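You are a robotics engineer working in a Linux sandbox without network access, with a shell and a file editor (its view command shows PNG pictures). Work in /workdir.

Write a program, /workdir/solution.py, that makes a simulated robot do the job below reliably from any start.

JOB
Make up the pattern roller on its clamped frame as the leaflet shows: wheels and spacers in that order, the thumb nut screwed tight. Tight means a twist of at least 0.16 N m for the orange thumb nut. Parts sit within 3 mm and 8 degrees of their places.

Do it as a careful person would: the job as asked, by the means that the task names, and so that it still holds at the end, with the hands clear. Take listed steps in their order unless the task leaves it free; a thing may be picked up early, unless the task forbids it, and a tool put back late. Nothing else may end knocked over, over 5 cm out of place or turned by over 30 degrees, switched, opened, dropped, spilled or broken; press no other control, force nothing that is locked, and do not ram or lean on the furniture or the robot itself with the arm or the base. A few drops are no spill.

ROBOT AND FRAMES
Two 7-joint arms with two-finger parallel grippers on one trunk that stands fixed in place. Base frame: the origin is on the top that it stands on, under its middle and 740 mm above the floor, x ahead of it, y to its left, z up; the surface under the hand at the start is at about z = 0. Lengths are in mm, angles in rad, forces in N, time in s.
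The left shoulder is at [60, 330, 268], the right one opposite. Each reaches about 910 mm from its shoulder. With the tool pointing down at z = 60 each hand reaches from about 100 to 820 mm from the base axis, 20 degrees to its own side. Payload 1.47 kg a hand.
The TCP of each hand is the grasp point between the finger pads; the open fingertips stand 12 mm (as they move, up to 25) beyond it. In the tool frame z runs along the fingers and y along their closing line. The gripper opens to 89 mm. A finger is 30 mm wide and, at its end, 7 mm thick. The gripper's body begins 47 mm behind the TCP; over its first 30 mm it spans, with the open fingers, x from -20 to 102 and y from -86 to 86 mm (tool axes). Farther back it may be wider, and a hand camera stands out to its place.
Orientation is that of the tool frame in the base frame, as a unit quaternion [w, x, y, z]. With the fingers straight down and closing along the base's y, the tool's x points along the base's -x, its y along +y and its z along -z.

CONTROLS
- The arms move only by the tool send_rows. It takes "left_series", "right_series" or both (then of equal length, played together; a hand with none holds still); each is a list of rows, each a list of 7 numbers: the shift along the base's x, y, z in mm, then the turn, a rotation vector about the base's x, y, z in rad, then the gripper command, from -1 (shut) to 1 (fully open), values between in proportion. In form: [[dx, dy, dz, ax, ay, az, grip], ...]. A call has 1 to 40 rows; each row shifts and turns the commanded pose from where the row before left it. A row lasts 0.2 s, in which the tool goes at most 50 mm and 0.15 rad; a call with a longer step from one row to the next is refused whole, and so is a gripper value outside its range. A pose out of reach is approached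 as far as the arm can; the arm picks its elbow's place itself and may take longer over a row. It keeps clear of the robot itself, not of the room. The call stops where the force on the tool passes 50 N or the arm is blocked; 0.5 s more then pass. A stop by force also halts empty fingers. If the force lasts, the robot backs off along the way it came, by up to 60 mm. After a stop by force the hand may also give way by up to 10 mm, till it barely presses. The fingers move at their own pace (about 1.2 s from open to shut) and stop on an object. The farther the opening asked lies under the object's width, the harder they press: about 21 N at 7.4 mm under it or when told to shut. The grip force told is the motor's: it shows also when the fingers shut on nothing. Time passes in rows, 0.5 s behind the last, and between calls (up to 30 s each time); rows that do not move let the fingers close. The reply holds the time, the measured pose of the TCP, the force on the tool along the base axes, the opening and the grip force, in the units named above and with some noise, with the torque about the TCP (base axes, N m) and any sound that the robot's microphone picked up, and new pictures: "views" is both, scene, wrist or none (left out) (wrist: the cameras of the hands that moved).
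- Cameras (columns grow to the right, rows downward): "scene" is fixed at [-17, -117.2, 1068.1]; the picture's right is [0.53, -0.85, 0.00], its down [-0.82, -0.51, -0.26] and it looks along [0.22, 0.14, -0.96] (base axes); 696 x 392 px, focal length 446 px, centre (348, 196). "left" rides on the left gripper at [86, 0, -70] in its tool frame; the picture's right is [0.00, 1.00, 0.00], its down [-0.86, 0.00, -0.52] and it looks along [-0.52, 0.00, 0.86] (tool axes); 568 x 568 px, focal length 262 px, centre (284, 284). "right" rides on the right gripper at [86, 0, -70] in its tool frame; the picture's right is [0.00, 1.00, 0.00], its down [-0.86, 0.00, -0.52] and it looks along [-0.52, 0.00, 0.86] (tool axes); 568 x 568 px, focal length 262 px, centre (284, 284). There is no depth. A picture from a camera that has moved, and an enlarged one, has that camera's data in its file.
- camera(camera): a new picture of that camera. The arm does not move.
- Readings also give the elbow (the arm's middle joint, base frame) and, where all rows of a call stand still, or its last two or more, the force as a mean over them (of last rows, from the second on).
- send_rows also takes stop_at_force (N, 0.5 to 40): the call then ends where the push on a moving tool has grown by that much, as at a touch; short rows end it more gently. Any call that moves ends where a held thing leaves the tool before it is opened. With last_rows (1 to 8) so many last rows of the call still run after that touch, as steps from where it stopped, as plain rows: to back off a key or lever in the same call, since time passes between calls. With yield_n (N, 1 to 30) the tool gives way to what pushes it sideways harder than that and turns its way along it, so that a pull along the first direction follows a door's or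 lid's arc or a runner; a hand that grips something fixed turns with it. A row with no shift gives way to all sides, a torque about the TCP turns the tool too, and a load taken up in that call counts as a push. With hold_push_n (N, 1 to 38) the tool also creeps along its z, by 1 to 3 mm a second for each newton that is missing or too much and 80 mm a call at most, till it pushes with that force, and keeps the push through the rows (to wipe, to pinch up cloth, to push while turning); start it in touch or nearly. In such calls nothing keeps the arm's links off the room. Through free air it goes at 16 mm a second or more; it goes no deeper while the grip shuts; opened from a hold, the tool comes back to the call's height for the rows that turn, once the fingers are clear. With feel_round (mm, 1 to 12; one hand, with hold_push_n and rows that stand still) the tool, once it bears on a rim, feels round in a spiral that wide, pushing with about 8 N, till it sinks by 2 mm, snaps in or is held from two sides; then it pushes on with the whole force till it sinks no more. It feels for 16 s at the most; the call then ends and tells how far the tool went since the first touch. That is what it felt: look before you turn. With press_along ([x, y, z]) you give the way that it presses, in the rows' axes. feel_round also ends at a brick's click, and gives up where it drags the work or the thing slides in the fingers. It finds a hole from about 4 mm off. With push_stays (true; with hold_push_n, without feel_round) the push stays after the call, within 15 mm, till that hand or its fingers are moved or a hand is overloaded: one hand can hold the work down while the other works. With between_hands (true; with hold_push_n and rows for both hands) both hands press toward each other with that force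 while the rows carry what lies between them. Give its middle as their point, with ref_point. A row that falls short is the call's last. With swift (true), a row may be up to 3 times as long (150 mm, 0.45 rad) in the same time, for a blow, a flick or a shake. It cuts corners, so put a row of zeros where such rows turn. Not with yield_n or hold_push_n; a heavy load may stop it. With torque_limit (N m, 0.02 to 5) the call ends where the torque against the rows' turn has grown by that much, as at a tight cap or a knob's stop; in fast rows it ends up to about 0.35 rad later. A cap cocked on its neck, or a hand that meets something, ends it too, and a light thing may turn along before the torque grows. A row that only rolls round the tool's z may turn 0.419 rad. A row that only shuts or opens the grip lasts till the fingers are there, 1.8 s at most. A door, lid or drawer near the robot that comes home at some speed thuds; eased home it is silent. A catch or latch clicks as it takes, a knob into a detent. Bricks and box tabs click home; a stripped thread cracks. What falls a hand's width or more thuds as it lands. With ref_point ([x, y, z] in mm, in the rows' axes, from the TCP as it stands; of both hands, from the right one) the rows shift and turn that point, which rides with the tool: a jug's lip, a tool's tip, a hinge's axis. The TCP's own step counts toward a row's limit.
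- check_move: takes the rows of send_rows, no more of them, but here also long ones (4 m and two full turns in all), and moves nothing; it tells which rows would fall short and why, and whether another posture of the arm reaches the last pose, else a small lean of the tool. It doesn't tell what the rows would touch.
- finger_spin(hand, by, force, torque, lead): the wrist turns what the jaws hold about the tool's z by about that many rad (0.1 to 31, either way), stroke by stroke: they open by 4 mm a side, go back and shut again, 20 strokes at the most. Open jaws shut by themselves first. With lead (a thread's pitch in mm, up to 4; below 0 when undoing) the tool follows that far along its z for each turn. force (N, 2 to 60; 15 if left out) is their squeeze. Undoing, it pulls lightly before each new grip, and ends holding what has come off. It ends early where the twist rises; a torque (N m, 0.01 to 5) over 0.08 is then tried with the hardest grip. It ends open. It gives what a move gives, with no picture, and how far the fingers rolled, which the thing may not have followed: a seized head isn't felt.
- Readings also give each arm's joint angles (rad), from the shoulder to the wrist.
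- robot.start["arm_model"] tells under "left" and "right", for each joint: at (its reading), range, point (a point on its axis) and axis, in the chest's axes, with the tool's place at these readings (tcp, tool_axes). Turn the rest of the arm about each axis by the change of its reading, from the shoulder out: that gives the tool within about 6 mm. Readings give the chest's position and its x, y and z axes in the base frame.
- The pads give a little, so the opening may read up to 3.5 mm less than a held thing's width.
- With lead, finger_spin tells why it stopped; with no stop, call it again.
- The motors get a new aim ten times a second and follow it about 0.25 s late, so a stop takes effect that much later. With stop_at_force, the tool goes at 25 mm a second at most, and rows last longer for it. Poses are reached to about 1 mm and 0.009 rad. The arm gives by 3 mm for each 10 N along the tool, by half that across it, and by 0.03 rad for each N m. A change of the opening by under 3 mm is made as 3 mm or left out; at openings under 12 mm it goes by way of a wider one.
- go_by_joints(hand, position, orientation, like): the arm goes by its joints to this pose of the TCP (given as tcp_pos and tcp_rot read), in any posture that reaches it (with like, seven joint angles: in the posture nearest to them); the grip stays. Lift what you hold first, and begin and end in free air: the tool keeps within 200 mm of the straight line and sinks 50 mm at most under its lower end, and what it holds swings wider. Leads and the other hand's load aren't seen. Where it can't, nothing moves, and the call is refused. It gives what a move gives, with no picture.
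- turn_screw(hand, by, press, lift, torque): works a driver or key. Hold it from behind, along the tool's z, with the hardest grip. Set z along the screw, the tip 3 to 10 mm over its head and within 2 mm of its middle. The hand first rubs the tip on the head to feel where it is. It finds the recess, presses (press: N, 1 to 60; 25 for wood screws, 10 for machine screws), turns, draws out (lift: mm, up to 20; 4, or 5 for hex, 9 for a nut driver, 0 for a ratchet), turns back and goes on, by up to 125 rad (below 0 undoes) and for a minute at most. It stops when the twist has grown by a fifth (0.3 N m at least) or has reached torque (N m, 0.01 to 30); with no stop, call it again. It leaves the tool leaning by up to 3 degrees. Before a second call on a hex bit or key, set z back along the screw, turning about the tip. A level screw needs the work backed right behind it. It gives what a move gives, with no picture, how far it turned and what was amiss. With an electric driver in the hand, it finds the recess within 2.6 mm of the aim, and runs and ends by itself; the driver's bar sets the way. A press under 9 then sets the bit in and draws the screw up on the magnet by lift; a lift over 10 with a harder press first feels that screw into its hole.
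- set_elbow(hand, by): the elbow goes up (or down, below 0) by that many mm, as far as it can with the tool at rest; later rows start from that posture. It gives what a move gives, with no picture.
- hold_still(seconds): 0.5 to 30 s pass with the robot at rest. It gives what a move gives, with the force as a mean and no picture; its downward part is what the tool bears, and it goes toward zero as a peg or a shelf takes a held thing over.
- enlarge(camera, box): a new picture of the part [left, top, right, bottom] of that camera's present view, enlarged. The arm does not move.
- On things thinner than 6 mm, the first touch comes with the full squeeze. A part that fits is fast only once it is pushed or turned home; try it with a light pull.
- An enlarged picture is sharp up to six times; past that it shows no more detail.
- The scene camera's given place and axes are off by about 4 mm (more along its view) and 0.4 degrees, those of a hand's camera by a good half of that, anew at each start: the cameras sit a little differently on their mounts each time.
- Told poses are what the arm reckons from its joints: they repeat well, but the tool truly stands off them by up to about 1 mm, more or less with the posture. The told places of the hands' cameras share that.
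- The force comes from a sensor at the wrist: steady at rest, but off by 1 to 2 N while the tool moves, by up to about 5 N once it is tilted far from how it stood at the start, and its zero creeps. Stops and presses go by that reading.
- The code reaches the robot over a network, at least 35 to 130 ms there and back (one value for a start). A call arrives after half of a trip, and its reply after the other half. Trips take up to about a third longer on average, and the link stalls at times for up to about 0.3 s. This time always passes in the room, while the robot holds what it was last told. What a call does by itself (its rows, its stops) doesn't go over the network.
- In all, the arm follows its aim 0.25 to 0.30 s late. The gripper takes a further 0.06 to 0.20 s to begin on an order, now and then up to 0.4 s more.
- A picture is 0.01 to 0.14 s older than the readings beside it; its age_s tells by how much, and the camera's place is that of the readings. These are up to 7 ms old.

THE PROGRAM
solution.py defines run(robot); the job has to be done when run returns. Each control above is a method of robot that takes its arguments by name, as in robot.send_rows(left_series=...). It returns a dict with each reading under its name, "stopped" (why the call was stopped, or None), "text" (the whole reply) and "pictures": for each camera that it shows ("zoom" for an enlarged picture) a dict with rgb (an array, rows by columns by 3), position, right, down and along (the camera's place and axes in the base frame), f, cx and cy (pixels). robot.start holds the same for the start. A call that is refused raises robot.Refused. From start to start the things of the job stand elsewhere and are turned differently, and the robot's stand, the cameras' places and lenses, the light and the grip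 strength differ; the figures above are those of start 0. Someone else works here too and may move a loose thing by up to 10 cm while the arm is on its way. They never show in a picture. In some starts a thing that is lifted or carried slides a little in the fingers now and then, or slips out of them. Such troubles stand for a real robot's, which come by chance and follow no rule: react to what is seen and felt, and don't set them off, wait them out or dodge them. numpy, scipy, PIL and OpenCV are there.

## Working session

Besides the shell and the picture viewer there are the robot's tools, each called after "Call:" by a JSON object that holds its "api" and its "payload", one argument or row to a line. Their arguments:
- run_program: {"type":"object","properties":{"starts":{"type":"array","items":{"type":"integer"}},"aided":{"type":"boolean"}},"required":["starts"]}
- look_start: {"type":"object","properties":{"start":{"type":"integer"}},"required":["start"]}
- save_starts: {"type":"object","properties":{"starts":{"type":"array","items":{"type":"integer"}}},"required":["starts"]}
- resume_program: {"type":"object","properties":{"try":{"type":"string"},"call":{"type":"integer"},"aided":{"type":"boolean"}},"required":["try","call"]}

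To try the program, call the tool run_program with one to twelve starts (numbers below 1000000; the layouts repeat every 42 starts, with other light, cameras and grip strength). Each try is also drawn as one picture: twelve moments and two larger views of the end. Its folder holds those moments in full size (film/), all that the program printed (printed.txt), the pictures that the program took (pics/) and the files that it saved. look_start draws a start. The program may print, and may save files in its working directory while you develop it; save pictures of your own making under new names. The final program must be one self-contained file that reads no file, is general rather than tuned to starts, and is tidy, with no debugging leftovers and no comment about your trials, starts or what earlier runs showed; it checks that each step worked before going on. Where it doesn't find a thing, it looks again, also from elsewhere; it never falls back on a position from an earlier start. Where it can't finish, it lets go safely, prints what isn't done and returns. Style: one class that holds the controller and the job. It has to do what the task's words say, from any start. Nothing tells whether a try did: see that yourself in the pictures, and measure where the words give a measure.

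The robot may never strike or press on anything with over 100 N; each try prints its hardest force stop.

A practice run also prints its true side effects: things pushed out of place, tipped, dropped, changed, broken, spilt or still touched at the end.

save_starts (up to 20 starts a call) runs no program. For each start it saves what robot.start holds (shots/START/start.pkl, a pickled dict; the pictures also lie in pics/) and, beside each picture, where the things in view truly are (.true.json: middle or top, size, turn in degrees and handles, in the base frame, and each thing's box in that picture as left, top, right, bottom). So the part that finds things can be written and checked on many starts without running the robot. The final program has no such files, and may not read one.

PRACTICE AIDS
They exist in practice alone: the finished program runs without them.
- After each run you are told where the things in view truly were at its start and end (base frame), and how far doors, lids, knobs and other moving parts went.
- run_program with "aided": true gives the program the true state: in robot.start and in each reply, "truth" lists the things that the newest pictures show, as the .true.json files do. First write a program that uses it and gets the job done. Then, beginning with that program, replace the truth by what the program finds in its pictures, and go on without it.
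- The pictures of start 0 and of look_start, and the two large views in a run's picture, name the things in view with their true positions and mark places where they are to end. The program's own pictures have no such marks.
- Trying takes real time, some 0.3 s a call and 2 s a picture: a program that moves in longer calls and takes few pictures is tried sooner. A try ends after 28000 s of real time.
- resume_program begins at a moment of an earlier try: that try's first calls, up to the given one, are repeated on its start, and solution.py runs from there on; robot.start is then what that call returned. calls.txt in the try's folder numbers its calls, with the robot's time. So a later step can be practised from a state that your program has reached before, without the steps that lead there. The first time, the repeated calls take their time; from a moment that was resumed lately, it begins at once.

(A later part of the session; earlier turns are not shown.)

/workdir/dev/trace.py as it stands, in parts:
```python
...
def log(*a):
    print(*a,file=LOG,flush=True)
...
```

```bash
cd /workdir/runs; python3 - <<'E'
import re,glob,numpy as np
P={};A={};H={}
for f in sorted(glob.glob('02[6-9]*/log.txt')):
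    L=open(f).read().splitlines();sc=[]
    for l in L:
        if l.startswith('## find_part'):
            c=re.sub(r'array|np.float64','',l)
            m=re.match(r"## find_part \['(\w+)'\] (.*) [\d.]+s$",c)
            c2=re.sub(r'\s+',' ',m.group(2))
            try: v=eval(c2)
            except Exception: continue
            g=np.array(v[4]);k=m.group(1)
            if g[2]>38 and g[2]<170 and abs(v[1][2])==1 and v[1][0]==0 and v[1][1]==0:
                T=[t for t in v[5] if np.linalg.norm(np.array(t[0])-g)<9]
                (P if T else A).setdefault('wheel' if k not in('nut','spacer') else k,[]).append(v[2])
                if T: H.setdefault('wheel' if k not in('nut','spacer') else k,[]).append(v[0][2]-T[0][0][2])
for k in P: print(k,len(P[k]),np.percentile(P[k],(0,1,5,50)).round(2),'absent',len(A.get(k,[])),np.sort(A.get(k,[]))[-8:],'height err',np.percentile(H[k],(0,1,5,50,95,99,100)).round(1))
E
```

```text
wheel 139 [0.42 0.44 0.48 0.57] absent 94 [0.19 0.2  0.2  0.2  0.47 0.54 0.55 0.6 ] height err [-2.7 -2.2 -1.1  0.4  2.1  2.7  3.3]
spacer 104 [0.52 0.53 0.55 0.61] absent 73 [0.27 0.27 0.28 0.28 0.54 0.57 0.58 0.62] height err [-1.4 -1.3 -0.7  0.9  2.2  2.7  4.2]
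nut 105 [0.68 0.69 0.69 0.74] absent 33 [0.2  0.2  0.2  0.21 0.22 0.24 0.26 0.28] height err [-1.6 -1.5 -1.2 -0.3  1.   1.1  1.3]
```

```bash
cd /workdir && wc -l src/* && cat src/60_job*
```

```text
   95 src/00_head.py
   57 src/05_init.py
  239 src/10_model.py
  188 src/15_motion.py
  180 src/20_plans.py
  200 src/30_wide.py
  123 src/40_close.py
  159 src/50_survey.py
  346 src/60_job.py
 1587 total
    # ------------------------------------------------------------------ the axle

    def learn_axle(self, hand):
        """Find the axle's tip, and how the camera sits on the hand, by rolling the hand over it."""
        station = self.stations[hand]
        self.set_opening(hand, 70)
        self.bring(hand, station.postures[0])
        tip, spread, sightings = np.array([*self.frame[:2], AXLE_TOP]), 14.0, []
        for posture in self.outlooks(hand):
            self.travel(hand, posture)
            view = self.close_up(hand, tip, 12 + spread)
            found, score = self.find_tip(view, tip, spread)
            if score > 0.35:
                sightings.append((view, self.project(view, found)))
                tip, spread = found, 8.0
        if len(sightings) < 3:
            raise RuntimeError("the axle's tip is not to be seen")

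        def misfits(values):
            errors = [values[2:5] / 3, values[5:] / 0.005]
            for view, pixel in sightings:
                view.position, view.axes = self.corrected(view, values[2:])
                errors.append((self.at_height(view, pixel, AXLE_TOP)[:2] - values[:2]) / 0.2)
            return np.hstack(errors)

        fit = least_squares(misfits, np.hstack([tip[:2], np.zeros(6)]), loss="soft_l1", x_scale=[1] * 5 + [0.01] * 3)
        self.mount[hand], self.frame[:2], station.foot = fit.x[2:], fit.x[:2], np.append(fit.x[:2], 0)
        self.refine_frame(self.look(hand))

    def roll_range(self, hand, postures, most, room):
        """How far, up to most, the hand can roll back and forth from postures and keep this room."""
        ends = []
        for rolls in (np.linspace(0, -most, 13), np.linspace(0, most, 13)):
            rolled = (np.atleast_2d(postures)[:, None] + np.outer(rolls, ROLL)).reshape(-1, 7)
            free = self.clearance(hand, rolled, self.opening(hand), self.fixtures()) > room
            free &= np.abs(rolled[:, 6]) < self.arm[hand].limits[6, 1] - 0.15
            ends.append(rolls[np.argmin(np.append(free.reshape(-1, 13).all(0)[1:], False))])
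        return ends

    def outlooks(self, hand):
        """Postures over the axle at two heights, rolled as widely as there is room for."""
        high, low = self.stations[hand].postures[:2]
        one, other = np.outer(self.roll_range(hand, (high, low), 1.5, 10), ROLL)
        middle = (one + other) / 2
        return [high + middle, high + one, low + one, low + middle, low + other, high + other]

    def height_on_axle(self, hand, kind, expected):
        """How high a part's underside is on the axle; None unless it shows there, about as expected."""
        radius, height = SIZE[kind]
        middle, high = self.stations[hand].foot + (expected + height / 2) * UP, self.stations[hand].postures[0]
        self.bring(hand, high)
        for roll in (0, *self.roll_range(hand, high, 1.5, 10)):
            self.travel(hand, high + roll * ROLL)
            fit = self.find_part(self.close_up(hand, middle, radius + 10), kind, middle, UP, (0.8, 1.5, 8, 0, 0))
            if fit.score > 0.38:
                return fit.middle[2] - height / 2
        return None

    # ------------------------------------------------------------------ taking parts

    def fetch(self, kind):
        """Take a part of this kind so that it can go on the axle; tell which hand has it."""
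        for hand in HANDS:
            if self.load[hand] is not None:
                self.set_down(hand)
        self.search(self.sequence[len(self.stack):], 6)
        for _ in range(10):
            plan = self.next_grasp(kind)
            if plan.direct and self.stations[plan.hand].foot is None:
                self.learn_axle(plan.hand)
            if self.pick(plan):
                if plan.direct:
                    return plan.hand
                self.set_down(plan.hand)
        raise RuntimeError(f"the {kind} part could not be taken")

    def next_grasp(self, kind):
        """A plan for taking a part of this kind; those that the growing stack would hem in go first."""
        for _ in range(5):
            if not self.search([kind], 12):
                self.misses.clear()
                raise RuntimeError(f"no {kind} part is to be found")
            for part in sorted(self.parts, key=lambda part: self.apart(part.middle, self.frame)):
                if part.kind == kind:
                    plan = self.plan_grasp(part)
                    if plan is not None:
                        return plan
                    self.discard(part)
        raise RuntimeError(f"neither hand can get at the {kind} part")

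    def forget(self, part):
        self.parts = [other for other in self.parts if other is not part]

    def discard(self, part):
        """Give up a supposed part, so that it is looked for anew."""
        self.forget(part)
        self.suspect(part.middle)
        self.misses.append(part.middle)

    def measure(self, hand, part):
        """Find a part's exact place with the camera above it; False if it is not there."""
        self.note_parts(self.look(hand))
        if not any(other is part for other in self.parts):
            return False
        (radius, height), spread = SIZE[part.kind], min(part.error, 12) + 3
        view = self.close_up(hand, part.middle, radius + spread + 3)
        flat = self.at_height(view, self.project(view, part.middle), height / 2)
        fit = self.find_part(view, part.kind, flat, UP, (spread, spread, 0, 0, 0))
        if fit.score < 0.5 or part.kind in self.fallen:
            other = self.find_fallen(view, part)
            fit = other if other.score > fit.score + 0.05 else fit
        if fit.score < 0.42:
            self.discard(part)
            return False
        part.middle, part.up, part.error = fit.middle, fit.up, 3.0
        return True

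    def begin(self, plan, opening=None):
        """Bring a hand to the start of a planned path; remember the plan if there is no way there."""
        try:
            self.bring(plan.hand, plan.postures[0], opening)
        except RuntimeError:
            self.failures.append(plan)
            raise

    def pick(self, plan):
        """Take a part as planned; False if it lies otherwise than was thought."""
        hand, part = plan.hand, plan.part

        def room(shift):
            return self.hand_room(plan.path + shift, plan.axes, plan.opening, self.obstacles(part)).min()

        needed = min(room(0.0), 4) - 2
        self.begin(plan, plan.opening)
        if not self.measure(hand, part):
            self.failures.append(plan)
            return False
        shift = part.middle - plan.place
        turned = abs(part.up @ plan.up) < 0.98 or (plan.direct and part.up[2] < 1)
        if turned or np.linalg.norm(shift) > 20 or room(shift) < needed:
            return False
        if all(self.glide(hand, point + shift, plan.axes, 5.0) for point in plan.path[2:]):
            middle = (part.middle - self.position(hand)) @ plan.axes * (1, 0, 1)
            self.set_opening(hand, 0)
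            if abs(self.opening(hand) - 2 * SIZE[part.kind][0] + 1) < 4:
                self.forget(part)
                self.load[hand] = Record(kind=part.kind, middle=middle, tilt=self.tilt_in_hand(part, plan.axes))
            else:
                self.set_opening(hand, plan.opening)
        if self.load[hand] is None:
            self.failures.append(plan)
            part.error = 10.0
        self.glide(hand, plan.path[0] + shift, plan.axes, 15.0)
        return self.load[hand] is not None

    def inspect_load(self, hand):
        """Find how the part sits in the fingers; False if that cannot be made out."""
        load, position, axes = self.load[hand], self.position(hand), self.axes(hand)
        middle, up = position + axes @ load.middle, axes @ self.turned(1, -load.tilt) @ -UP
        view = self.close_up(hand, middle, SIZE[load.kind][0] + 12)
        for spread in ((4, 2, 4, 0.12, 0), (12, 2, 12, 0.5, 0)):
            fit = self.find_part(view, load.kind, middle, up, spread)
            if fit.score > 0.52:
                shift = (fit.middle - middle) @ axes * (1, 0, 1)
                tilt = np.arctan2(fit.up @ axes[:, 0], -fit.up @ axes[:, 2]) - load.tilt
                trust = 0.5 if np.linalg.norm(shift) < 2.5 and abs(tilt) < 0.05 else 1.0
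                load.middle, load.tilt = load.middle + trust * shift, load.tilt + trust * tilt
                return True
        return False

    def set_down(self, hand):
        """Put the held part on a free place of the table."""
        plan, kind = self.plan_relay(hand), self.load[hand].kind
        self.begin(plan)
        if self.glide(hand, plan.path[-1] + 12 * UP, plan.axes, 4.0):
            self.glide(hand, plan.path[-1] - 3 * UP, plan.axes, 3.0)
        self.load[hand] = None
        self.set_opening(hand, plan.opening)
        self.parts.append(self.lying_at(kind, plan.place, 15.0))
        self.glide(hand, plan.path[0], plan.axes, 15.0)

    # ------------------------------------------------------------------ building the roller

    def load_foot(self, hand):
        """The middle of the underside of a part that is held upright."""
        load = self.load[hand]
        return self.position(hand) + self.axes(hand) @ load.middle - SIZE[load.kind][1] / 2 * UP

    def lower_load(self, hand, height, guard=8.0):
        """Move the load, upright on the axle's line, till its underside is at a height."""
        station, load = self.stations[hand], self.load[hand]
        axes = station.axes @ self.turned(1, load.tilt)
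        return self.glide(hand, station.foot + (height + SIZE[load.kind][1] / 2) * UP - axes @ load.middle, axes, guard)

    def slip_on(self, hand):
        """Bring the held part's hole down over the axle's tip; tell whether it went on."""
        station, load = self.stations[hand], self.load[hand]
        depth = 3.5 if load.kind == "nut" else 8.0
        self.bring(hand, station.postures[0])
        for _ in range(3):
            if not self.inspect_load(hand) or abs(load.tilt) > 0.15 or abs(load.middle[0]) > 10:
                return False
            if all(self.lower_load(hand, AXLE_TOP + height) for height in (22, 11, 4)):
                self.lower_load(hand, AXLE_TOP - 10, 4.0 if load.kind == "nut" else 9.0)
                if self.load_foot(hand)[2] > AXLE_TOP - 8:
                    self.rows(hand, np.zeros((5, 6)), hold_push_n=7, feel_round=5, press_along=[0, 0, -1])
                if self.load_foot(hand)[2] < AXLE_TOP - depth:
                    return True
            self.glide(hand, self.position(hand) + 30 * UP, guard=15.0)
        return False

    def let_down(self, hand):
        """Carry the threaded part as far down the axle as the hand goes, and let go."""
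        load, position = self.load[hand], self.position(hand)
        lowest = max(self.stack_top() - 2 + position[2] - self.load_foot(hand)[2], AXLE_TOP - PALM + 4)
        self.glide(hand, np.append(position[:2], min(lowest, position[2])), guard=8.0)
        self.load[hand] = None
        self.set_opening(hand, 2 * SIZE[load.kind][0] + 20)

    def start_nut(self, hand):
        """Give the nut on the axle's tip a first turn, so that its thread takes, and let go."""
        _, ahead = self.roll_range(hand, self.posture(hand), 1.0, 5)
        step = np.array([0, 0, -PITCH / (2 * np.pi), 0, 0, -1]) * max(ahead, 0.1) / 8
        self.rows(hand, [step] * 8, torque_limit=0.12, ref_point=(self.load_foot(hand) - self.position(hand)).tolist())
        self.load[hand] = None
        self.set_opening(hand, NUT_OPENING)

    def leave_axle(self, hand):
        """Draw a hand that is at the axle straight up and off it."""
        position = self.position(hand)
        if self.apart(position, self.frame) < 30 and position[2] < AXLE_TOP + 60:
            self.glide(hand, np.append(position[:2], AXLE_TOP + 65), guard=15.0)

    def add(self, kind):
        """Put a part on the axle and see that it is there."""
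        expected, allowed = (AXLE_TOP - 7, 7) if kind == "nut" else (self.stack_top(), 5)
        for _ in range(8):
            hand = None
            try:
                hand = self.fetch(kind)
                if self.slip_on(hand):
                    (self.start_nut if kind == "nut" else self.let_down)(hand)
                    self.leave_axle(hand)
            except RuntimeError as trouble:
                print(f"Trouble: {trouble}.")
                self.back_off()
            if hand is not None and self.load[hand] is None:
                height = self.height_on_axle(hand, kind, expected)
                if height is not None and abs(height - expected) < allowed:
                    return
                self.suspect(self.frame)
            self.fallen.add(kind)
        raise RuntimeError(f"the {kind} part could not be put on the axle")

    def tighten(self):
        """Run the nut down its thread, and see and feel that it is tight."""
        hand = max(self.stations, key=self.spinning_room)
        station, seat, twist = self.stations[hand], AXLE_TOP - THREAD_LENGTH, 0.0
        if station.foot is None:
            self.learn_axle(hand)
        for _ in range(5):
            height = self.height_on_axle(hand, "nut", seat + 3)
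            if height is None:
                raise RuntimeError("the nut is not on the axle")
            if twist > 1.2 * TIGHT and height < seat + 2.5:
                print(f"The nut took a twist of {twist:.2f} N m.")
                return
            self.bring(hand, station.postures[0], NUT_OPENING)
            if self.glide(hand, station.foot + (height + 27) * UP, station.axes, 5.0):
                twist = self.feel_twist(hand) if self.spin_nut(hand) else 0.0
            self.set_opening(hand, NUT_OPENING)
            self.leave_axle(hand)
        raise RuntimeError("the nut did not get tight")

    def spinning_room(self, hand):
        """The least room, up to what is ample, that a hand has while it rolls over the axle."""
        station = self.stations[hand]
        rolls = np.linspace(min(station.postures[1, 6], -0.3), 2.8, 25) - station.postures[1, 6]
        room = self.clearance(hand, station.postures[1] + np.outer(rolls, ROLL), NUT_OPENING, self.fixtures(),
                              other=self.rest[self.partner(hand)])
        return min(room.min(), 8) - station.cost

    def spin_nut(self, hand):
        """Spin the nut between the open fingers down the thread; tell whether something stopped it."""
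        left = 2 * np.pi * (THREAD_LENGTH - 3) / PITCH
        for _ in range(12):
            reply = self.call("finger_spin", hand=hand, by=float(np.clip(left, 1, 31)), lead=PITCH, torque=1.4 * TIGHT)
            left -= reply["fingers rolled"]
            if reply["stopped"] or left < 1:
                break
        return bool(reply["stopped"])

    def feel_twist(self, hand):
        """Grip the nut and urge it on in small steps; tell the twist that it withstands."""
        unloaded, twist = self.state[hand + "_ft_torque"][2], 0.0
        self.set_opening(hand, 0)
        for _ in range(40):
            if twist < 1.3 * TIGHT:
                self.rows(hand, [(0, 0, 0, 0, 0, -0.015), np.zeros(6), np.zeros(6)])
                twist = max(twist, self.state[hand + "_ft_torque"][2] - unloaded)
        return twist

    def back_off(self):
        """After a mishap: open empty fingers and get clear of the axle."""
        for hand in HANDS:
            if self.load[hand] is None and self.opening(hand) < 40:
                self.set_opening(hand, 45)
            if self.frame is not None:
                self.leave_axle(hand)

    def withdraw(self):
        """Put down what is still held and raise both arms clear of the work."""
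        steps = [self.back_off]
        steps += [partial(self.set_down, hand) for hand in HANDS if self.load[hand] is not None]
        for step in steps + [partial(self.park, hand) for hand in HANDS]:
            try:
                step()
            except (RuntimeError, self.robot.Refused) as trouble:
                print(f"Trouble while withdrawing: {trouble}.")

    def build(self):
        """The job from first to last."""
        order = self.survey()
        self.sequence = [kind for wheel in order for kind in (wheel, "spacer")][:-1] + ["nut"]
        self.search(self.sequence, 6)
        self.stations = self.plan_stations()
        self.learn_axle(min(self.stations, key=lambda hand: self.stations[hand].cost))
        for kind in self.sequence[:-1]:
            self.add(kind)
            self.stack.append(kind)
        self.add("nut")
        self.tighten()

    def run(self):
        """Do the job; whatever goes wrong, end with empty hands that are clear of the work."""
        try:
            self.build()
            print(f"Done: the axle holds {', '.join(self.stack)} and the tight nut.")
        except Exception as trouble:
            print(f"Not done: {trouble}.  The axle holds {', '.join(self.stack) or 'nothing'}; "
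                  "the nut is not known to be tight.")
        self.withdraw()


def run(robot):
    RollerJob(robot).run()
```

```bash
cd /workdir && cat src/00_head* src/05_init* src/10_model* src/15_motion*
```

```text
"""Make up the pattern roller: thread the wheels and spacers on the axle, screw the nut tight.

Lengths are in mm, angles in rad.  Poses are planned in joint space against a model of the
robot and of what the cameras have found; the last stretch of every approach is a straight,
force-guarded move.
"""
from functools import partial
from types import SimpleNamespace as Record

import cv2
import numpy as np
from scipy.optimize import least_squares, minimize
from scipy.sparse.csgraph import dijkstra
from scipy.spatial.transform import Rotation

HANDS = ("left", "right")
UP = np.array([0.0, 0.0, 1.0])

# The kit.  Parts: outer radius and height.
WHEELS = ("green", "red", "blue", "yellow")
SIZE = {**{wheel: (26.0, 20.0) for wheel in WHEELS}, "spacer": (12.0, 12.0), "nut": (15.5, 16.0)}
BOARD_TOP, COLLAR_TOP, AXLE_TOP, AXLE_RADIUS = 12.0, 31.0, 162.0, 4.0
THREAD_LENGTH, PITCH = 12.8, 1.25
TIGHT = 0.16
NUT_OPENING = 46.0

# The edges of a part that show from above, as arcs (radius, depth of its eight lobes, height,
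# first angle, last angle); the angle 0 faces the camera.
EDGES = {
    **{wheel: ((9.95, 0, 20, -3.14, 0), (9.95, 0, 20, 0, 3.14), (4.35, 0, 19.25, -3.14, 3.14),
               (23.6, 0, 20, 1.4, 4.9), (23.2, 0, 20, -1.1, 1.1), (23.55, 0, 0.5, -0.9, 0.9)) for wheel in WHEELS},
    "spacer": ((12, 0, 11.2, 1.7, 3.14), (12, 0, 11.2, 3.14, 4.6), (12, 0, 0.5, -1.3, 0), (12, 0, 0.5, 0, 1.3),
               (11.3, 0, 12, -1.5, 1.5), (5.7, 0, 12, -3.14, 3.14)),
    "nut": ((14.8, 0.75, 14.7, 2.0, 4.3), (15.25, 0.75, 0.7, -1.2, 0), (15.25, 0.75, 0.7, 0, 1.2),
            (15.25, 0.75, 13.7, -1.2, 1.2), (13.4, 0.75, 16, -1.5, 1.5),
            (4.4, 0, 15.2, -3.14, 0), (4.4, 0, 15.2, 0, 3.14)),
    "overturned nut": ((14.8, 0.75, 15.3, 2.0, 4.3), (15.25, 0.75, 2.3, -1.2, 0), (15.25, 0.75, 2.3, 0, 1.2),
                       (15.25, 0.75, 15, -1.2, 1.2), (14.3, 0.75, 16, -1.5, 1.5),
                       (4.4, 0, 15.2, -3.14, 0), (4.4, 0, 15.2, 0, 3.14)),
}

# The clamped frame, in its own axes (origin under the axle, x towards the handle):
# middle, half sizes, whether it is an upright cylinder.
FRAME_SOLIDS = (
    ((68, 0, 6), (115, 37, 6), False),
    ((148, 0, 58), (12, 28, 59), False),
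    ((135, 0, 93), (62, 14, 14), False),
    ((60, 0, 93), (20, 5, 5), False),
    ((44, 0, 55), (6, 5, 42), False),
    ((26, 0, 16), (16, 19, 9), False),
    ((0, 0, 16), (14, 0, 16), True),
    ((0, 0, 81), (4, 0, 81), True),
)

# The leaflet is an A3 sheet that leans back; places on it are (across, up) from the middle
# of its lower edge.  The four large wheel pictures are listed in the order of their steps.
SHEET_WIDTH, SHEET_HEIGHT, SHEET_LEAN = 420.0, 297.0, 0.475
WHEEL_PICTURES = ((-55, 233), (143, 234), (-53, 147), (147, 147))

# The right arm's links as capsules (link, one end, other end, radius); the left arm is its
# mirror image.  Links 0 to 3 are measured from the shoulder, 4 from the elbow, 5 and 6 from
# the wrist, all with the arm stretched upwards.
ARM_CAPSULES = (
    (0, (0, 0, -250), (0, 0, -100), 46), (0, (-55, 0, -240), (-85, 0, -240), 22),
    (1, (0, 0, -60), (0, 0, 0), 48), (1, (0, 25, 0), (0, 25, 0), 46),
    (2, (0, 80, 0), (0, 75, 130), 45), (2, (0, 35, 140), (0, 0, 150), 47), (2, (0, 0, 190), (0, 0, 190), 47),
    (3, (0, 0, 230), (45, 20, 285), 48), (3, (52, -25, 293), (52, -25, 293), 46),
    (4, (0, -80, 0), (-77, -70, 85), 42), (4, (-77, -35, 85), (-77, 0, 90), 44), (4, (-77, 0, 130), (-77, 0, 170), 43),
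    (5, (0, 0, -140), (0, 0, -110), 42), (5, (0, -30, -90), (0, -52, -60), 33), (5, (0, -50, -30), (0, -48, 0), 35),
    (6, (0, -5, 0), (0, 25, 0), 42), (6, (-38, 10, 5), (-38, 10, 5), 42), (6, (-76, 0, -5), (-76, 0, 55), 38),
)
# The hand without its fingers, as spheres (x, y, z, radius) in the tool's axes.
HAND_SPHERES = (
    *((x, y, -57, 10) for x in (-15, 15) for y in (-42, -21, 0, 21, 42)),
    *((0, y, -78, 28) for y in (-26, 0, 26)), (0, -20, -104, 33), (0, 20, -104, 33),
    (0, -10, -132, 38), (0, 10, -132, 38), (0, 0, -165, 39), (0, -42, -164, 11), (0, 42, -164, 11),
    (-42, 0, -99, 25), (91, 0, -81, 21), (68, 0, -101, 7), (52, 0, -111, 7),
)
PALM, FULL_OPENING, FINGER_HALF_WIDTH = 47.0, 89.0, 15.0
TILTS = (-0.55, 1.1)  # within which the hand can work at the table
LENS = np.array([86.0, 0.0, -70.0])
PARKED = np.array([0.0, -0.2, 0.0, 0.95, 0.0, 2.3, 0.0])
ROLL = np.eye(7)[6]
LEVERS = np.array([750.0, 750.0, 450.0, 550.0, 250.0, 260.0, 110.0])  # how far each joint moves the hand
RELAY_COST = 2.8  # of setting a part down and taking it again, on the scale of the postures' costs

# The trunk between the arms: middle, half sizes, upright cylinder or not, lean about y.
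TRUNK_SOLIDS = (
    ((0, 0, 23), (49, 0, 23), True, 0.0),
    ((0, 0, 65), (42, 0, 22), True, 0.0),
    ((5, 0, 97), (66, 27, 11), False, 0.0),
    ((-77, 0, 105), (34, 0, 19), True, 0.0),
    ((-95, 0, 480), (16, 16, 400), False, -0.24),
    ((-150, 0, 900), (130, 110, 130), False, 0.0),
)


class RollerJob:
    """Controls the robot and does the job."""

    def __init__(self, robot):
        self.robot = robot
        self.state = robot.start
        self.arm = {hand: self.build_arm(hand) for hand in HANDS}
        self.grip = {hand: 1.0 for hand in HANDS}
        self.load = {hand: None for hand in HANDS}
        self.mount = {camera: np.zeros(6) for camera in robot.start["pictures"]}
        self.lens = {hand: self.lens_of(hand) for hand in HANDS}
        self.table_colour = {}
        self.views = []
        self.frame = self.leaflet = self.table = None
        self.parts = []
        self.sequence = []
        self.stack = []
        self.stations = {}
        self.failures = []
        self.misses = []
        self.fallen = set()
        self.trail = {hand: [] for hand in HANDS}
        self.spots = self.lattice(np.arange(-200, 1000, 20.0), np.arange(-900, 900, 20.0)).reshape(-1, 3)
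        self.unseen = np.ones(len(self.spots))
        self.rest = {hand: PARKED for hand in HANDS}
        self.random = np.random.default_rng(0)

    # ------------------------------------------------------------------ readings

    def call(self, control, **arguments):
        """Use a control and keep its readings."""
        reply = getattr(self.robot, control)(**arguments)
        if "left_tcp_pos" in reply:
            self.state = reply
        return reply

    def position(self, hand):
        return np.array(self.state[hand + "_tcp_pos"], float)

    def axes(self, hand):
        return Rotation.from_quat(np.roll(self.state[hand + "_tcp_rot"], -1)).as_matrix()

    def posture(self, hand):
        return np.array(self.state[hand + "_joint angles"]) * self.arm[hand].sense

    def opening(self, hand):
        return self.state[hand + "_gripper_width"]

    @staticmethod
    def partner(hand):
        return HANDS[1 - HANDS.index(hand)]

    def stack_top(self):
        return COLLAR_TOP + sum(SIZE[kind][1] for kind in self.stack)

    # ------------------------------------------------------------------ geometry

    @staticmethod
    def turned(axis, angles):
        """Rotation matrices about the x (0), y (1) or z axis (2)."""
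        angles = np.asarray(angles, float)
        i, j = (axis + 1) % 3, (axis + 2) % 3
        turns = np.zeros(angles.shape + (3, 3))
        turns[..., axis, axis] = 1
        turns[..., i, i] = turns[..., j, j] = np.cos(angles)
        turns[..., j, i], turns[..., i, j] = np.sin(angles), -np.sin(angles)
        return turns

    @staticmethod
    def wrapped(angles):
        return (angles + np.pi) % (2 * np.pi) - np.pi

    @staticmethod
    def placed(pose, points):
        """Points given in the axes of a thing that stands at pose (x, y, yaw)."""
        return np.asarray(points, float) @ Rotation.from_rotvec(pose[2] * UP).as_matrix().T + [*pose[:2], 0]

    @staticmethod
    def apart(points, place):
        """How far points are from a place, seen from above."""
        return np.linalg.norm(points[..., :2] - place[:2], axis=-1)

    @staticmethod
    def lattice(xs, ys, height=0.0):
        """A level grid of points."""
        return np.stack(np.broadcast_arrays(xs[:, None], ys, height), -1)

    @staticmethod
    def ring(count):
        """Evenly spread unit vectors in the level plane."""
        angles = np.arange(count) * 2 * np.pi / count
        return np.stack([np.cos(angles), np.sin(angles), 0 * angles], -1)

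    # ------------------------------------------------------------------ the robot's model

    def build_arm(self, hand):
        """Link lengths, joint senses and limits from the robot's own description."""
        model = self.robot.start["arm_model"][hand]
        turn, shift, points, axes = Rotation.identity(), np.zeros(3), [], []
        for point, axis, reading in zip(model["point"], model["axis"], model["at"]):
            points.append(turn.apply(point) + shift)
            axes.append(turn.apply(axis))
            turn = turn * Rotation.from_rotvec(-reading * np.array(axis))
            shift = points[-1] - turn.apply(point)
        sense = np.sign(np.sum(axes, 1))
        spheres = [(link, *(np.array(a) + share * np.subtract(b, a)) * (1, sense[0], 1), radius)
                   for link, a, b, radius in ARM_CAPSULES
                   for share in np.linspace(0, 1, 1 + int(np.ceil(np.linalg.norm(np.subtract(b, a)) / radius)))]
        return Record(shoulder=points[0] + self.robot.start["chest position"], upper=points[3] - points[0],
                      fore=points[4] - points[3], wrist=points[6] - points[4], sense=sense,
                      tool=np.linalg.norm(turn.apply(model["tcp"]) + shift - points[6]),
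                      limits=np.sort(np.array(model["range"]) * sense[:, None], 1), spheres=np.array(spheres))

    def pointing(self, heading, tilt=0.0):
        """Tool axes: fingers down, camera side towards heading and raised by tilt."""
        return self.turned(2, heading) @ self.turned(1, -np.asarray(tilt)) @ np.diag([1.0, -1.0, -1.0])

    def links(self, hand, postures):
        """Origins and axes of the links 0 to 6 and of the tool, for rows of joint angles."""
        arm, postures = self.arm[hand], np.atleast_2d(postures)
        axes = [np.broadcast_to(np.eye(3), (len(postures), 3, 3))]
        for joint in range(7):
            axes.append(axes[-1] @ self.turned(2 - joint % 2, postures[:, joint]))
        axes[7] = axes[7] * (-1, -1, 1)
        shoulder = np.broadcast_to(arm.shoulder, (len(postures), 3))
        elbow = shoulder + axes[3] @ arm.upper
        wrist = elbow + axes[4] @ arm.fore
        tcp = wrist + axes[6] @ arm.wrist + arm.tool * axes[7][:, :, 2]
        return np.stack([shoulder] * 4 + [elbow, wrist, wrist, tcp], 1), np.stack(axes, 1)

    def solve(self, hand, position, axes, swing=0.0, branch=1):
        """Joint angles for tool poses, NaN where there are none.

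        swing turns the wrist about the tool away from the arm's plane; branch (1 or -1) is
        the side on which the elbow stands.  All arguments may be arrays of equal length.
        """
        arm = self.arm[hand]
        flange = axes * (-1, -1, 1)
        outward = np.einsum("...ji,...j->...i", flange, (position - arm.shoulder) * (1, 1, 0))
        roll = self.wrapped(np.pi - np.arctan2(outward[..., 1], outward[..., 0]) + swing)
        sixth = flange @ self.turned(2, -roll)
        span = position - arm.tool * axes[..., 2] - sixth @ arm.wrist - arm.shoulder
        upper, fore = np.linalg.norm(arm.upper), np.linalg.norm(arm.fore)
        with np.errstate(invalid="ignore"):
            elbow = np.arccos((np.sum(span ** 2, -1) - upper ** 2 - fore ** 2) / (2 * upper * fore))
            elbow += np.arctan2(arm.upper[0], arm.upper[2]) - np.arctan2(arm.fore[0], arm.fore[2])
            inner = self.turned(1, -elbow) @ arm.upper + arm.fore
            local = np.einsum("...ji,...j->...i", sixth, span)
            pitch = self.wrapped(np.arctan2(-local[..., 0], local[..., 2]) - branch * np.arccos(
                inner[..., 2] / np.hypot(local[..., 0], local[..., 2])))
        fifth = sixth @ self.turned(1, -pitch)
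        local = np.einsum("...ji,...j->...i", fifth, span) * np.sign(inner[..., :1])
        twist = np.arctan2(-local[..., 1], local[..., 0])
        third = fifth @ self.turned(2, -twist) @ self.turned(1, -elbow)
        side = np.where(third[..., 2, 0] > 0, -1.0, 1.0)
        postures = np.stack(np.broadcast_arrays(
            np.arctan2(side * third[..., 1, 2], side * third[..., 0, 2]),
            side * np.arccos(np.clip(third[..., 2, 2], -1, 1)),
            np.arctan2(side * third[..., 2, 1], -side * third[..., 2, 0]), elbow, twist, pitch, roll), -1)
        within = np.all((postures > arm.limits[:, 0] + 0.08) & (postures < arm.limits[:, 1] - 0.08), -1)
        return np.where(within[..., None], postures, np.nan)

    @staticmethod
    def finger_reach(opening):
        """How far the fingertips stand beyond the TCP; the linkage draws them in as they open."""
        return np.sqrt(55.0 ** 2 - (opening / 2 - 9.0) ** 2) - 29.9

    def hand_spheres(self, opening, load=None):
        """The hand, its fingers and what they hold as spheres (x, y, z, radius) in the tool's axes."""
        tip, inner = self.finger_reach(opening), opening / 2
        knuckle = np.array([0, 44 + 0.39 * opening, tip - 68 - 0.1 * opening, 10])
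        hinge = np.array([0, inner + 9, tip - 44, 12])
        finger = [*((x, inner + 3.5, tip - 3.5, 3.7) for x in (-11.5, -4, 4, 11.5)),
                  *((x, inner + 6.5, tip - depth, 7.5) for x in (-8, 8) for depth in (15, 29)),
                  hinge, (hinge + knuckle) / 2, knuckle]
        held = [] if load is None else [(*load.middle, SIZE[load.kind][0] + 2)]
        return np.vstack([HAND_SPHERES, finger, np.array(finger) * (1, -1, 1, 1), *held])

    def body(self, hand, postures, opening, load=None):
        """The arm as spheres: middles for each posture, radii and the links they belong to."""
        spheres = np.vstack([self.arm[hand].spheres, np.insert(self.hand_spheres(opening, load), 0, 7, 1)])
        link = spheres[:, 0].astype(int)
        origins, axes = self.links(hand, postures)
        return origins[:, link] + np.einsum("nmij,mj->nmi", axes[:, link], spheres[:, 1:4]), spheres[:, 4], link

    def robot_spheres(self, hands=HANDS):
        """Middles and radii of the spheres of these arms as they stand."""
        bodies = [self.body(hand, self.posture(hand), self.opening(hand), self.load[hand]) for hand in hands]
        return np.vstack([middles[0] for middles, _, _ in bodies]), np.hstack([radii for _, radii, _ in bodies])

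    # ------------------------------------------------------------------ the room's model

    def fixtures(self):
        """Trunk, frame, stack and leaflet as solids (middle, axes, half sizes, round, berth)."""
        solids = [(middle, self.turned(1, lean), half, is_round, 3.0) for middle, half, is_round, lean in TRUNK_SOLIDS]
        if self.frame is not None:
            solids += [(self.placed(self.frame, middle), self.turned(2, self.frame[2]), half, is_round, 2.0)
< truncated lines 295-304 >
...                 (self.placed(self.leaflet, (0, 135, 70)), turn, (SHEET_WIDTH / 2 - 10, 58, 70), False, 8.0)]
        return solids

    def pedestals(self):
        """The arms' fixed lower ends, as solids."""
        return [(self.arm[hand].shoulder / (1, 1, 2), np.eye(3), (72, 0, 180), True, 0.0) for hand in HANDS]

    def obstacles(self, ignore=None):
        """The fixtures and the parts that lie about, as solids."""
        return self.fixtures() + [
            (part.middle, np.eye(3), (SIZE[part.kind][0], 0, self.rise(part.kind, part.up[2])), True, 2.0)
            for part in self.parts if part is not ignore]

    @staticmethod
    def rise(kind, upright):
        """How far a part's middle is above its lowest point; upright is the cosine of its lean."""
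        radius, height = SIZE[kind]
        return radius * np.sqrt(np.maximum(1 - upright ** 2, 0)) + height / 2 * np.abs(upright)

    @staticmethod
    def distances(points, solids):
        """For each point the least distance to any solid, less that solid's berth."""
        least = np.full(points.shape[:-1], np.inf)
        for middle, axes, half, is_round, berth in solids:
            local = np.abs((points - middle) @ axes)
            if is_round:
                local[..., 0], local[..., 1] = np.hypot(local[..., 0], local[..., 1]), -1e3
            local -= half
            outside = np.sqrt(np.sum(np.maximum(local, 0) ** 2, -1))
            least = np.minimum(least, outside + np.minimum(local.max(-1), 0) - berth)
        return least

    def hand_room(self, paths, axes, opening, solids):
        """The free room round the bare hand at the points of paths, each with its own tool axes."""
        spheres = self.hand_spheres(opening)
        middles = paths[..., None, :] + (spheres[:, :3] @ axes.swapaxes(-1, -2))[..., None, :, :]
        return (self.distances(middles, solids) - spheres[:, 3]).min(-1)

    def clearance(self, hand, postures, opening, solids, load=None, at_work=False, other=None):
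        """For each posture the free room round the arm, below zero where it comes too near.

        at_work lets the hand come down to the table; other is the posture of the other arm,
        if not its present one.
        """
        middles, radii, link = self.body(hand, postures, opening, load)
        moving = link > 1
        points, sizes = middles[:, moving], radii[moving] + np.where(link[moving] < 7, 6.0, 0.0)
        gaps = np.minimum(self.distances(points, solids), points[..., 2] + at_work * 100 * (radii[moving] < 8))
        if self.table is not None:
            local = (points @ self.turned(2, self.table.yaw))[..., :2]
            walls = np.minimum(local - self.table.low + 250, self.table.high + (250, 0) - local)
            gaps = np.minimum(gaps, walls.min(-1))
        least = (gaps - sizes).min(1)
        partner = self.partner(hand)
        other = self.posture(partner) if other is None else other
        others, other_radii, other_link = self.body(partner, other, FULL_OPENING)
        other_radii = other_radii + np.where(other_link == 0, 30.0, 15.0)
        least = np.minimum(least, self.gaps(points, radii[moving], others, other_radii).min((1, 2)))
        near, far = link < 6, link > 3
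        apart = (link[far][None, :] - link[near][:, None] > 2) | ((link[far] == 7) & (link[near] == 5)[:, None])
        padded = radii + 14 * (link < 4) + 16 * (link == 0)
        own = self.gaps(middles[:, near], padded[near], middles[:, far], radii[far])
        return np.minimum(least, np.where(apart, own, np.inf).min((1, 2)))

    @staticmethod
    def gaps(middles, radii, other_middles, other_radii):
        """The gaps between the spheres of two sets, posture by posture."""
        squares = (np.sum(middles ** 2, -1)[:, :, None] + np.sum(other_middles ** 2, -1)[:, None, :]
                   - 2 * middles @ other_middles.transpose(0, 2, 1))
        return np.sqrt(np.maximum(squares, 0)) - radii[:, None] - other_radii

    def in_sight(self, view, points, solids, border=8):
        """Which points lie inside a picture with neither a solid nor the robot before them."""
        points = np.atleast_2d(points)
        seen = np.all(np.abs(self.project(view, points) - view.half) < view.half - border, -1)
        rays = points - view.position
        for middle, axes, half, is_round, _ in solids:
            half = np.array((half[0], half[0], half[2]) if is_round else half)
            origin, ways = (view.position - middle) @ axes, rays @ axes + 1e-9
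            one, two = (-half - origin) / ways, (half - origin) / ways
            enter, leave = np.minimum(one, two).max(-1), np.maximum(one, two).min(-1)
            seen &= (enter > leave) | (enter > 1) | (leave < 0)
        middles, radii = view.robot[0] - view.position, view.robot[1]
        lengths = np.linalg.norm(rays, axis=-1, keepdims=True)
        along = rays / lengths @ middles.T
        squares = np.sum(middles ** 2, -1)
        blocked = (squares - along ** 2 < radii ** 2) & (along > 0) & (along < lengths) & (squares > radii ** 2)
        return seen & ~blocked.any(-1)
    # ------------------------------------------------------------------ moving

    def rows(self, hand, rows, **options):
        """Send rows of shifts and turns with the present grip; tell why they stopped, if they did."""
        series = [[*map(float, row), self.grip[hand]] for row in rows]
        reply = self.call("send_rows", **{hand + "_series": series}, **options)
        self.check_load(hand)
        return reply["stopped"]

    def glide(self, hand, position, axes=None, guard=8.0):
        """Go straight to a pose; tell whether the tool got there without meeting anything."""
        shift = position - self.position(hand)
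        turn = np.zeros(3) if axes is None else Rotation.from_matrix(axes @ self.axes(hand).T).as_rotvec()
        count = int(np.clip(np.ceil(max(np.linalg.norm(shift) / 5, np.linalg.norm(turn) / 0.1)), 1, 40))
        stopped = self.rows(hand, [np.hstack([shift, turn]) / count] * count, stop_at_force=guard)
        turned = axes is None or Rotation.from_matrix(axes @ self.axes(hand).T).magnitude() < 0.05
        return turned and np.linalg.norm(position - self.position(hand)) < (1.0 if stopped else 3.0)

    def set_opening(self, hand, opening):
        self.grip[hand] = float(np.clip(2 * opening / FULL_OPENING - 1, -1, 1))
        self.rows(hand, np.zeros((1, 6)))

    def check_load(self, hand):
        """Notice a part that has left the fingers."""
        load = self.load[hand]
        if load is not None and self.opening(hand) < 2 * SIZE[load.kind][0] - 9:
            self.load[hand] = None
            self.suspect(self.position(hand))
            raise RuntimeError(f"the {load.kind} part slipped out of the fingers")

    def route(self, hand, goal, margin, leeway):
        """Postures that lead to goal by free, straight joint moves; None if none are found.

        The arm keeps the margin all the way, except near an end that has less room itself, and
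        the hazard to its load stays within leeway of that at the ends.
        """
        ends = np.array([self.posture(hand), goal])
        setting = (self.opening(hand), self.obstacles(), self.load[hand])
        at_ends = self.clearance(hand, ends, *setting)
        allowed = self.hazard(hand, ends).max() + leeway

        def free(postures):
            away = np.maximum(np.abs(postures[:, None] - ends) @ LEVERS - 150, 0)
            wanted = np.minimum(margin, (at_ends - 2 + away * margin / 400).min(1))
            return (self.clearance(hand, postures, *setting) >= wanted) & (self.hazard(hand, postures) < allowed)

        def advance(one, two):
            postures = np.linspace(one, two, 2 + int(np.abs(two - one) @ LEVERS / (margin + 8)))
            for first in range(1, len(postures), 24):
                clear = free(postures[first:first + 24])
                if not clear.all():
                    return postures[max(first + np.argmin(clear) - 2, 0)]
            return two

        def passable(one, two):
            return free(np.linspace(one, two, 12)).all() and advance(one, two) is two

        if passable(*ends):
            return [goal]
        nodes = self.waypoints(hand, ends)
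        nodes = nodes[free(nodes)]
        way = self.shortest_way(hand, np.vstack([ends, nodes]), passable)
        if way is None:
            nodes = self.explore(hand, ends, advance)
            way = None if nodes is None else self.shortest_way(hand, np.vstack([ends, nodes]), passable, True)
        return way

    def hazard(self, hand, postures):
        """By how much a hand's load is high, tilted or near the table's edge in postures."""
        if self.load[hand] is None:
            return np.zeros(len(postures))
        origins, axes = self.links(hand, postures)
        lean = np.arccos(np.clip(-axes[:, 7, 2] @ self.turned(1, -self.load[hand].tilt)[:, 2], -1, 1))
        return (np.maximum(origins[:, 7, 2] - 220, 0) + 250 * lean
                + 2 * np.maximum(140 - self.table_margin(origins[:, 7]), 0))

    def waypoints(self, hand, ends):
        """Postures through which a route between two postures may well lead."""
        shares = np.clip(self.random.uniform(-0.2, 1.2, (100, 1)), 0, 1)
        between = ends[0] + shares * (ends[1] - ends[0])
        origins, axes = self.links(hand, between)
        outward = np.einsum("nji,nj->ni", axes[:, 7] * (-1, -1, 1), (origins[:, 7] - origins[:, 0]) * (1, 1, 0))
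        swings = between[:, 6] - np.pi + np.arctan2(outward[:, 1], outward[:, 0])
        shifts = self.random.uniform((-1, -1, 0), 1, (100, 3)) * self.random.uniform(0, (140, 140, 260), (100, 3))
        raised = self.solve(hand, origins[:, 7] + shifts, axes[:, 7], swings)
        upright = between + self.random.uniform(0, 1, (100, 1)) * (PARKED - between) * (0, 1, 1, 1, 1, 1, 0)
        nodes = np.vstack([raised, self.random.normal(upright[:40], 0.15), *self.trail[hand][-16:]])
        limits = self.arm[hand].limits
        return np.clip(nodes[np.isfinite(nodes[:, 0])], limits[:, 0] + 0.1, limits[:, 1] - 0.1)

    def explore(self, hand, ends, advance):
        """Grow trees of free moves from both ends till they meet; the postures on that way, or None."""
        limits = self.arm[hand].limits + (0.1, -0.1)
        trees = [Record(nodes=[end], parents=[None]) for end in ends]

        def grow(tree, aim, stride):
            lengths = np.linalg.norm((tree.nodes - aim) * LEVERS, axis=1)
            near = tree.nodes[np.argmin(lengths)]
            step = aim if lengths.min() < stride else near + (aim - near) * stride / lengths.min()
            reached = advance(near, step)
            if np.array_equal(reached, near):
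                return None
            tree.nodes.append(reached)
            tree.parents.append(np.argmin(lengths))
            return reached

        def branch(tree, index):
            return [] if index == 0 else branch(tree, tree.parents[index]) + [tree.nodes[index]]

        for _ in range(1200):
            one, other = trees if self.random.uniform() < 0.5 else trees[::-1]
            around = one.nodes[self.random.integers(len(one.nodes))]
            aim = around + self.random.normal(0, self.random.choice((60, 200, 600)), 7) / LEVERS
            reached = grow(one, np.clip(aim, *limits.T), 300)
            if reached is not None and grow(other, reached, np.inf) is reached:
                first, second = (branch(tree, len(tree.nodes) - 1) for tree in trees)
                return first + second[-2::-1]
        return None

    def shortest_way(self, hand, nodes, passable, chained=False):
        """The shortest free way from the first of these postures to the second, or None.

        chained tells that the others, in their order, are known to be such a way.
        """
        hazards = self.hazard(hand, nodes)
        costs = np.linalg.norm((nodes[:, None] - nodes) * LEVERS, axis=-1) + 150 + 2 * (hazards[:, None] + hazards)
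        chain = [0, *range(2, len(nodes)), 1] * chained
        passed = set(zip(chain, chain[1:]))
        for _ in range(len(nodes) ** 2 if chained else 100):
            lengths, before = dijkstra(costs, indices=0, return_predecessors=True)
            if not np.isfinite(lengths[1]):
                break
            way = [1]
            while way[0] != 0:
                way.insert(0, before[way[0]])
            for one, two in zip(way, way[1:]):
                if (one, two) not in passed and not passable(nodes[one], nodes[two]):
                    costs[one, two] = costs[two, one] = np.inf
                    break
                passed.add((one, two))
            else:
                return list(nodes[way[1:]])
        return None

    def travel(self, hand, goal):
        """Bring an arm to a posture through free air."""
        for margin, leeway in ((22, 90), (15, 200), (22, np.inf), (14, np.inf), (8, np.inf), (4, np.inf), (1, np.inf)):
            way = self.route(hand, goal, margin, leeway)
            if way is not None and all(self.swing_to(hand, posture) for posture in way):
                self.trail[hand] += way
                return
        raise RuntimeError(f"the {hand} arm found no free way")

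    def swing_to(self, hand, goal):
        """A straight joint move, made in short hops so that the arm keeps to it."""
        start = self.posture(hand)
        length = np.abs((goal - start) * (1, 1, 1, 1, 1, 1, 0.4)).max()
        if length < 0.01:
            return True
        origins, axes = self.links(hand, goal)
        if length < 0.75:
            try:
                reply = self.call("go_by_joints", hand=hand, position=origins[0, 7].tolist(),
                                  orientation=np.roll(Rotation.from_matrix(axes[0, 7]).as_quat(), 1).tolist(),
                                  like=(goal * self.arm[hand].sense).tolist())
                self.check_load(hand)
                return not reply["stopped"] and self.stands_in(hand, goal)
            except self.robot.Refused:
                if length < 0.15:
                    return False
        return self.swing_to(hand, (start + goal) / 2) and self.swing_to(hand, goal)

    def stands_in(self, hand, posture):
        """Whether no part of an arm is far from where it would be in a posture."""
        middles = self.body(hand, [self.posture(hand), posture], FULL_OPENING)[0]
        return np.linalg.norm(middles[0] - middles[1], axis=-1).max() < 60

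    def park(self, hand):
        """Raise an arm out of the other one's way."""
        if not self.stands_in(hand, self.rest[hand]):
            self.travel(hand, self.rest[hand])

    def bring(self, hand, posture, opening=None):
        """Bring an arm to a posture, with the other one parked."""
        self.park(self.partner(hand))
        if opening is not None:
            self.set_opening(hand, opening)
        self.travel(hand, posture)
```

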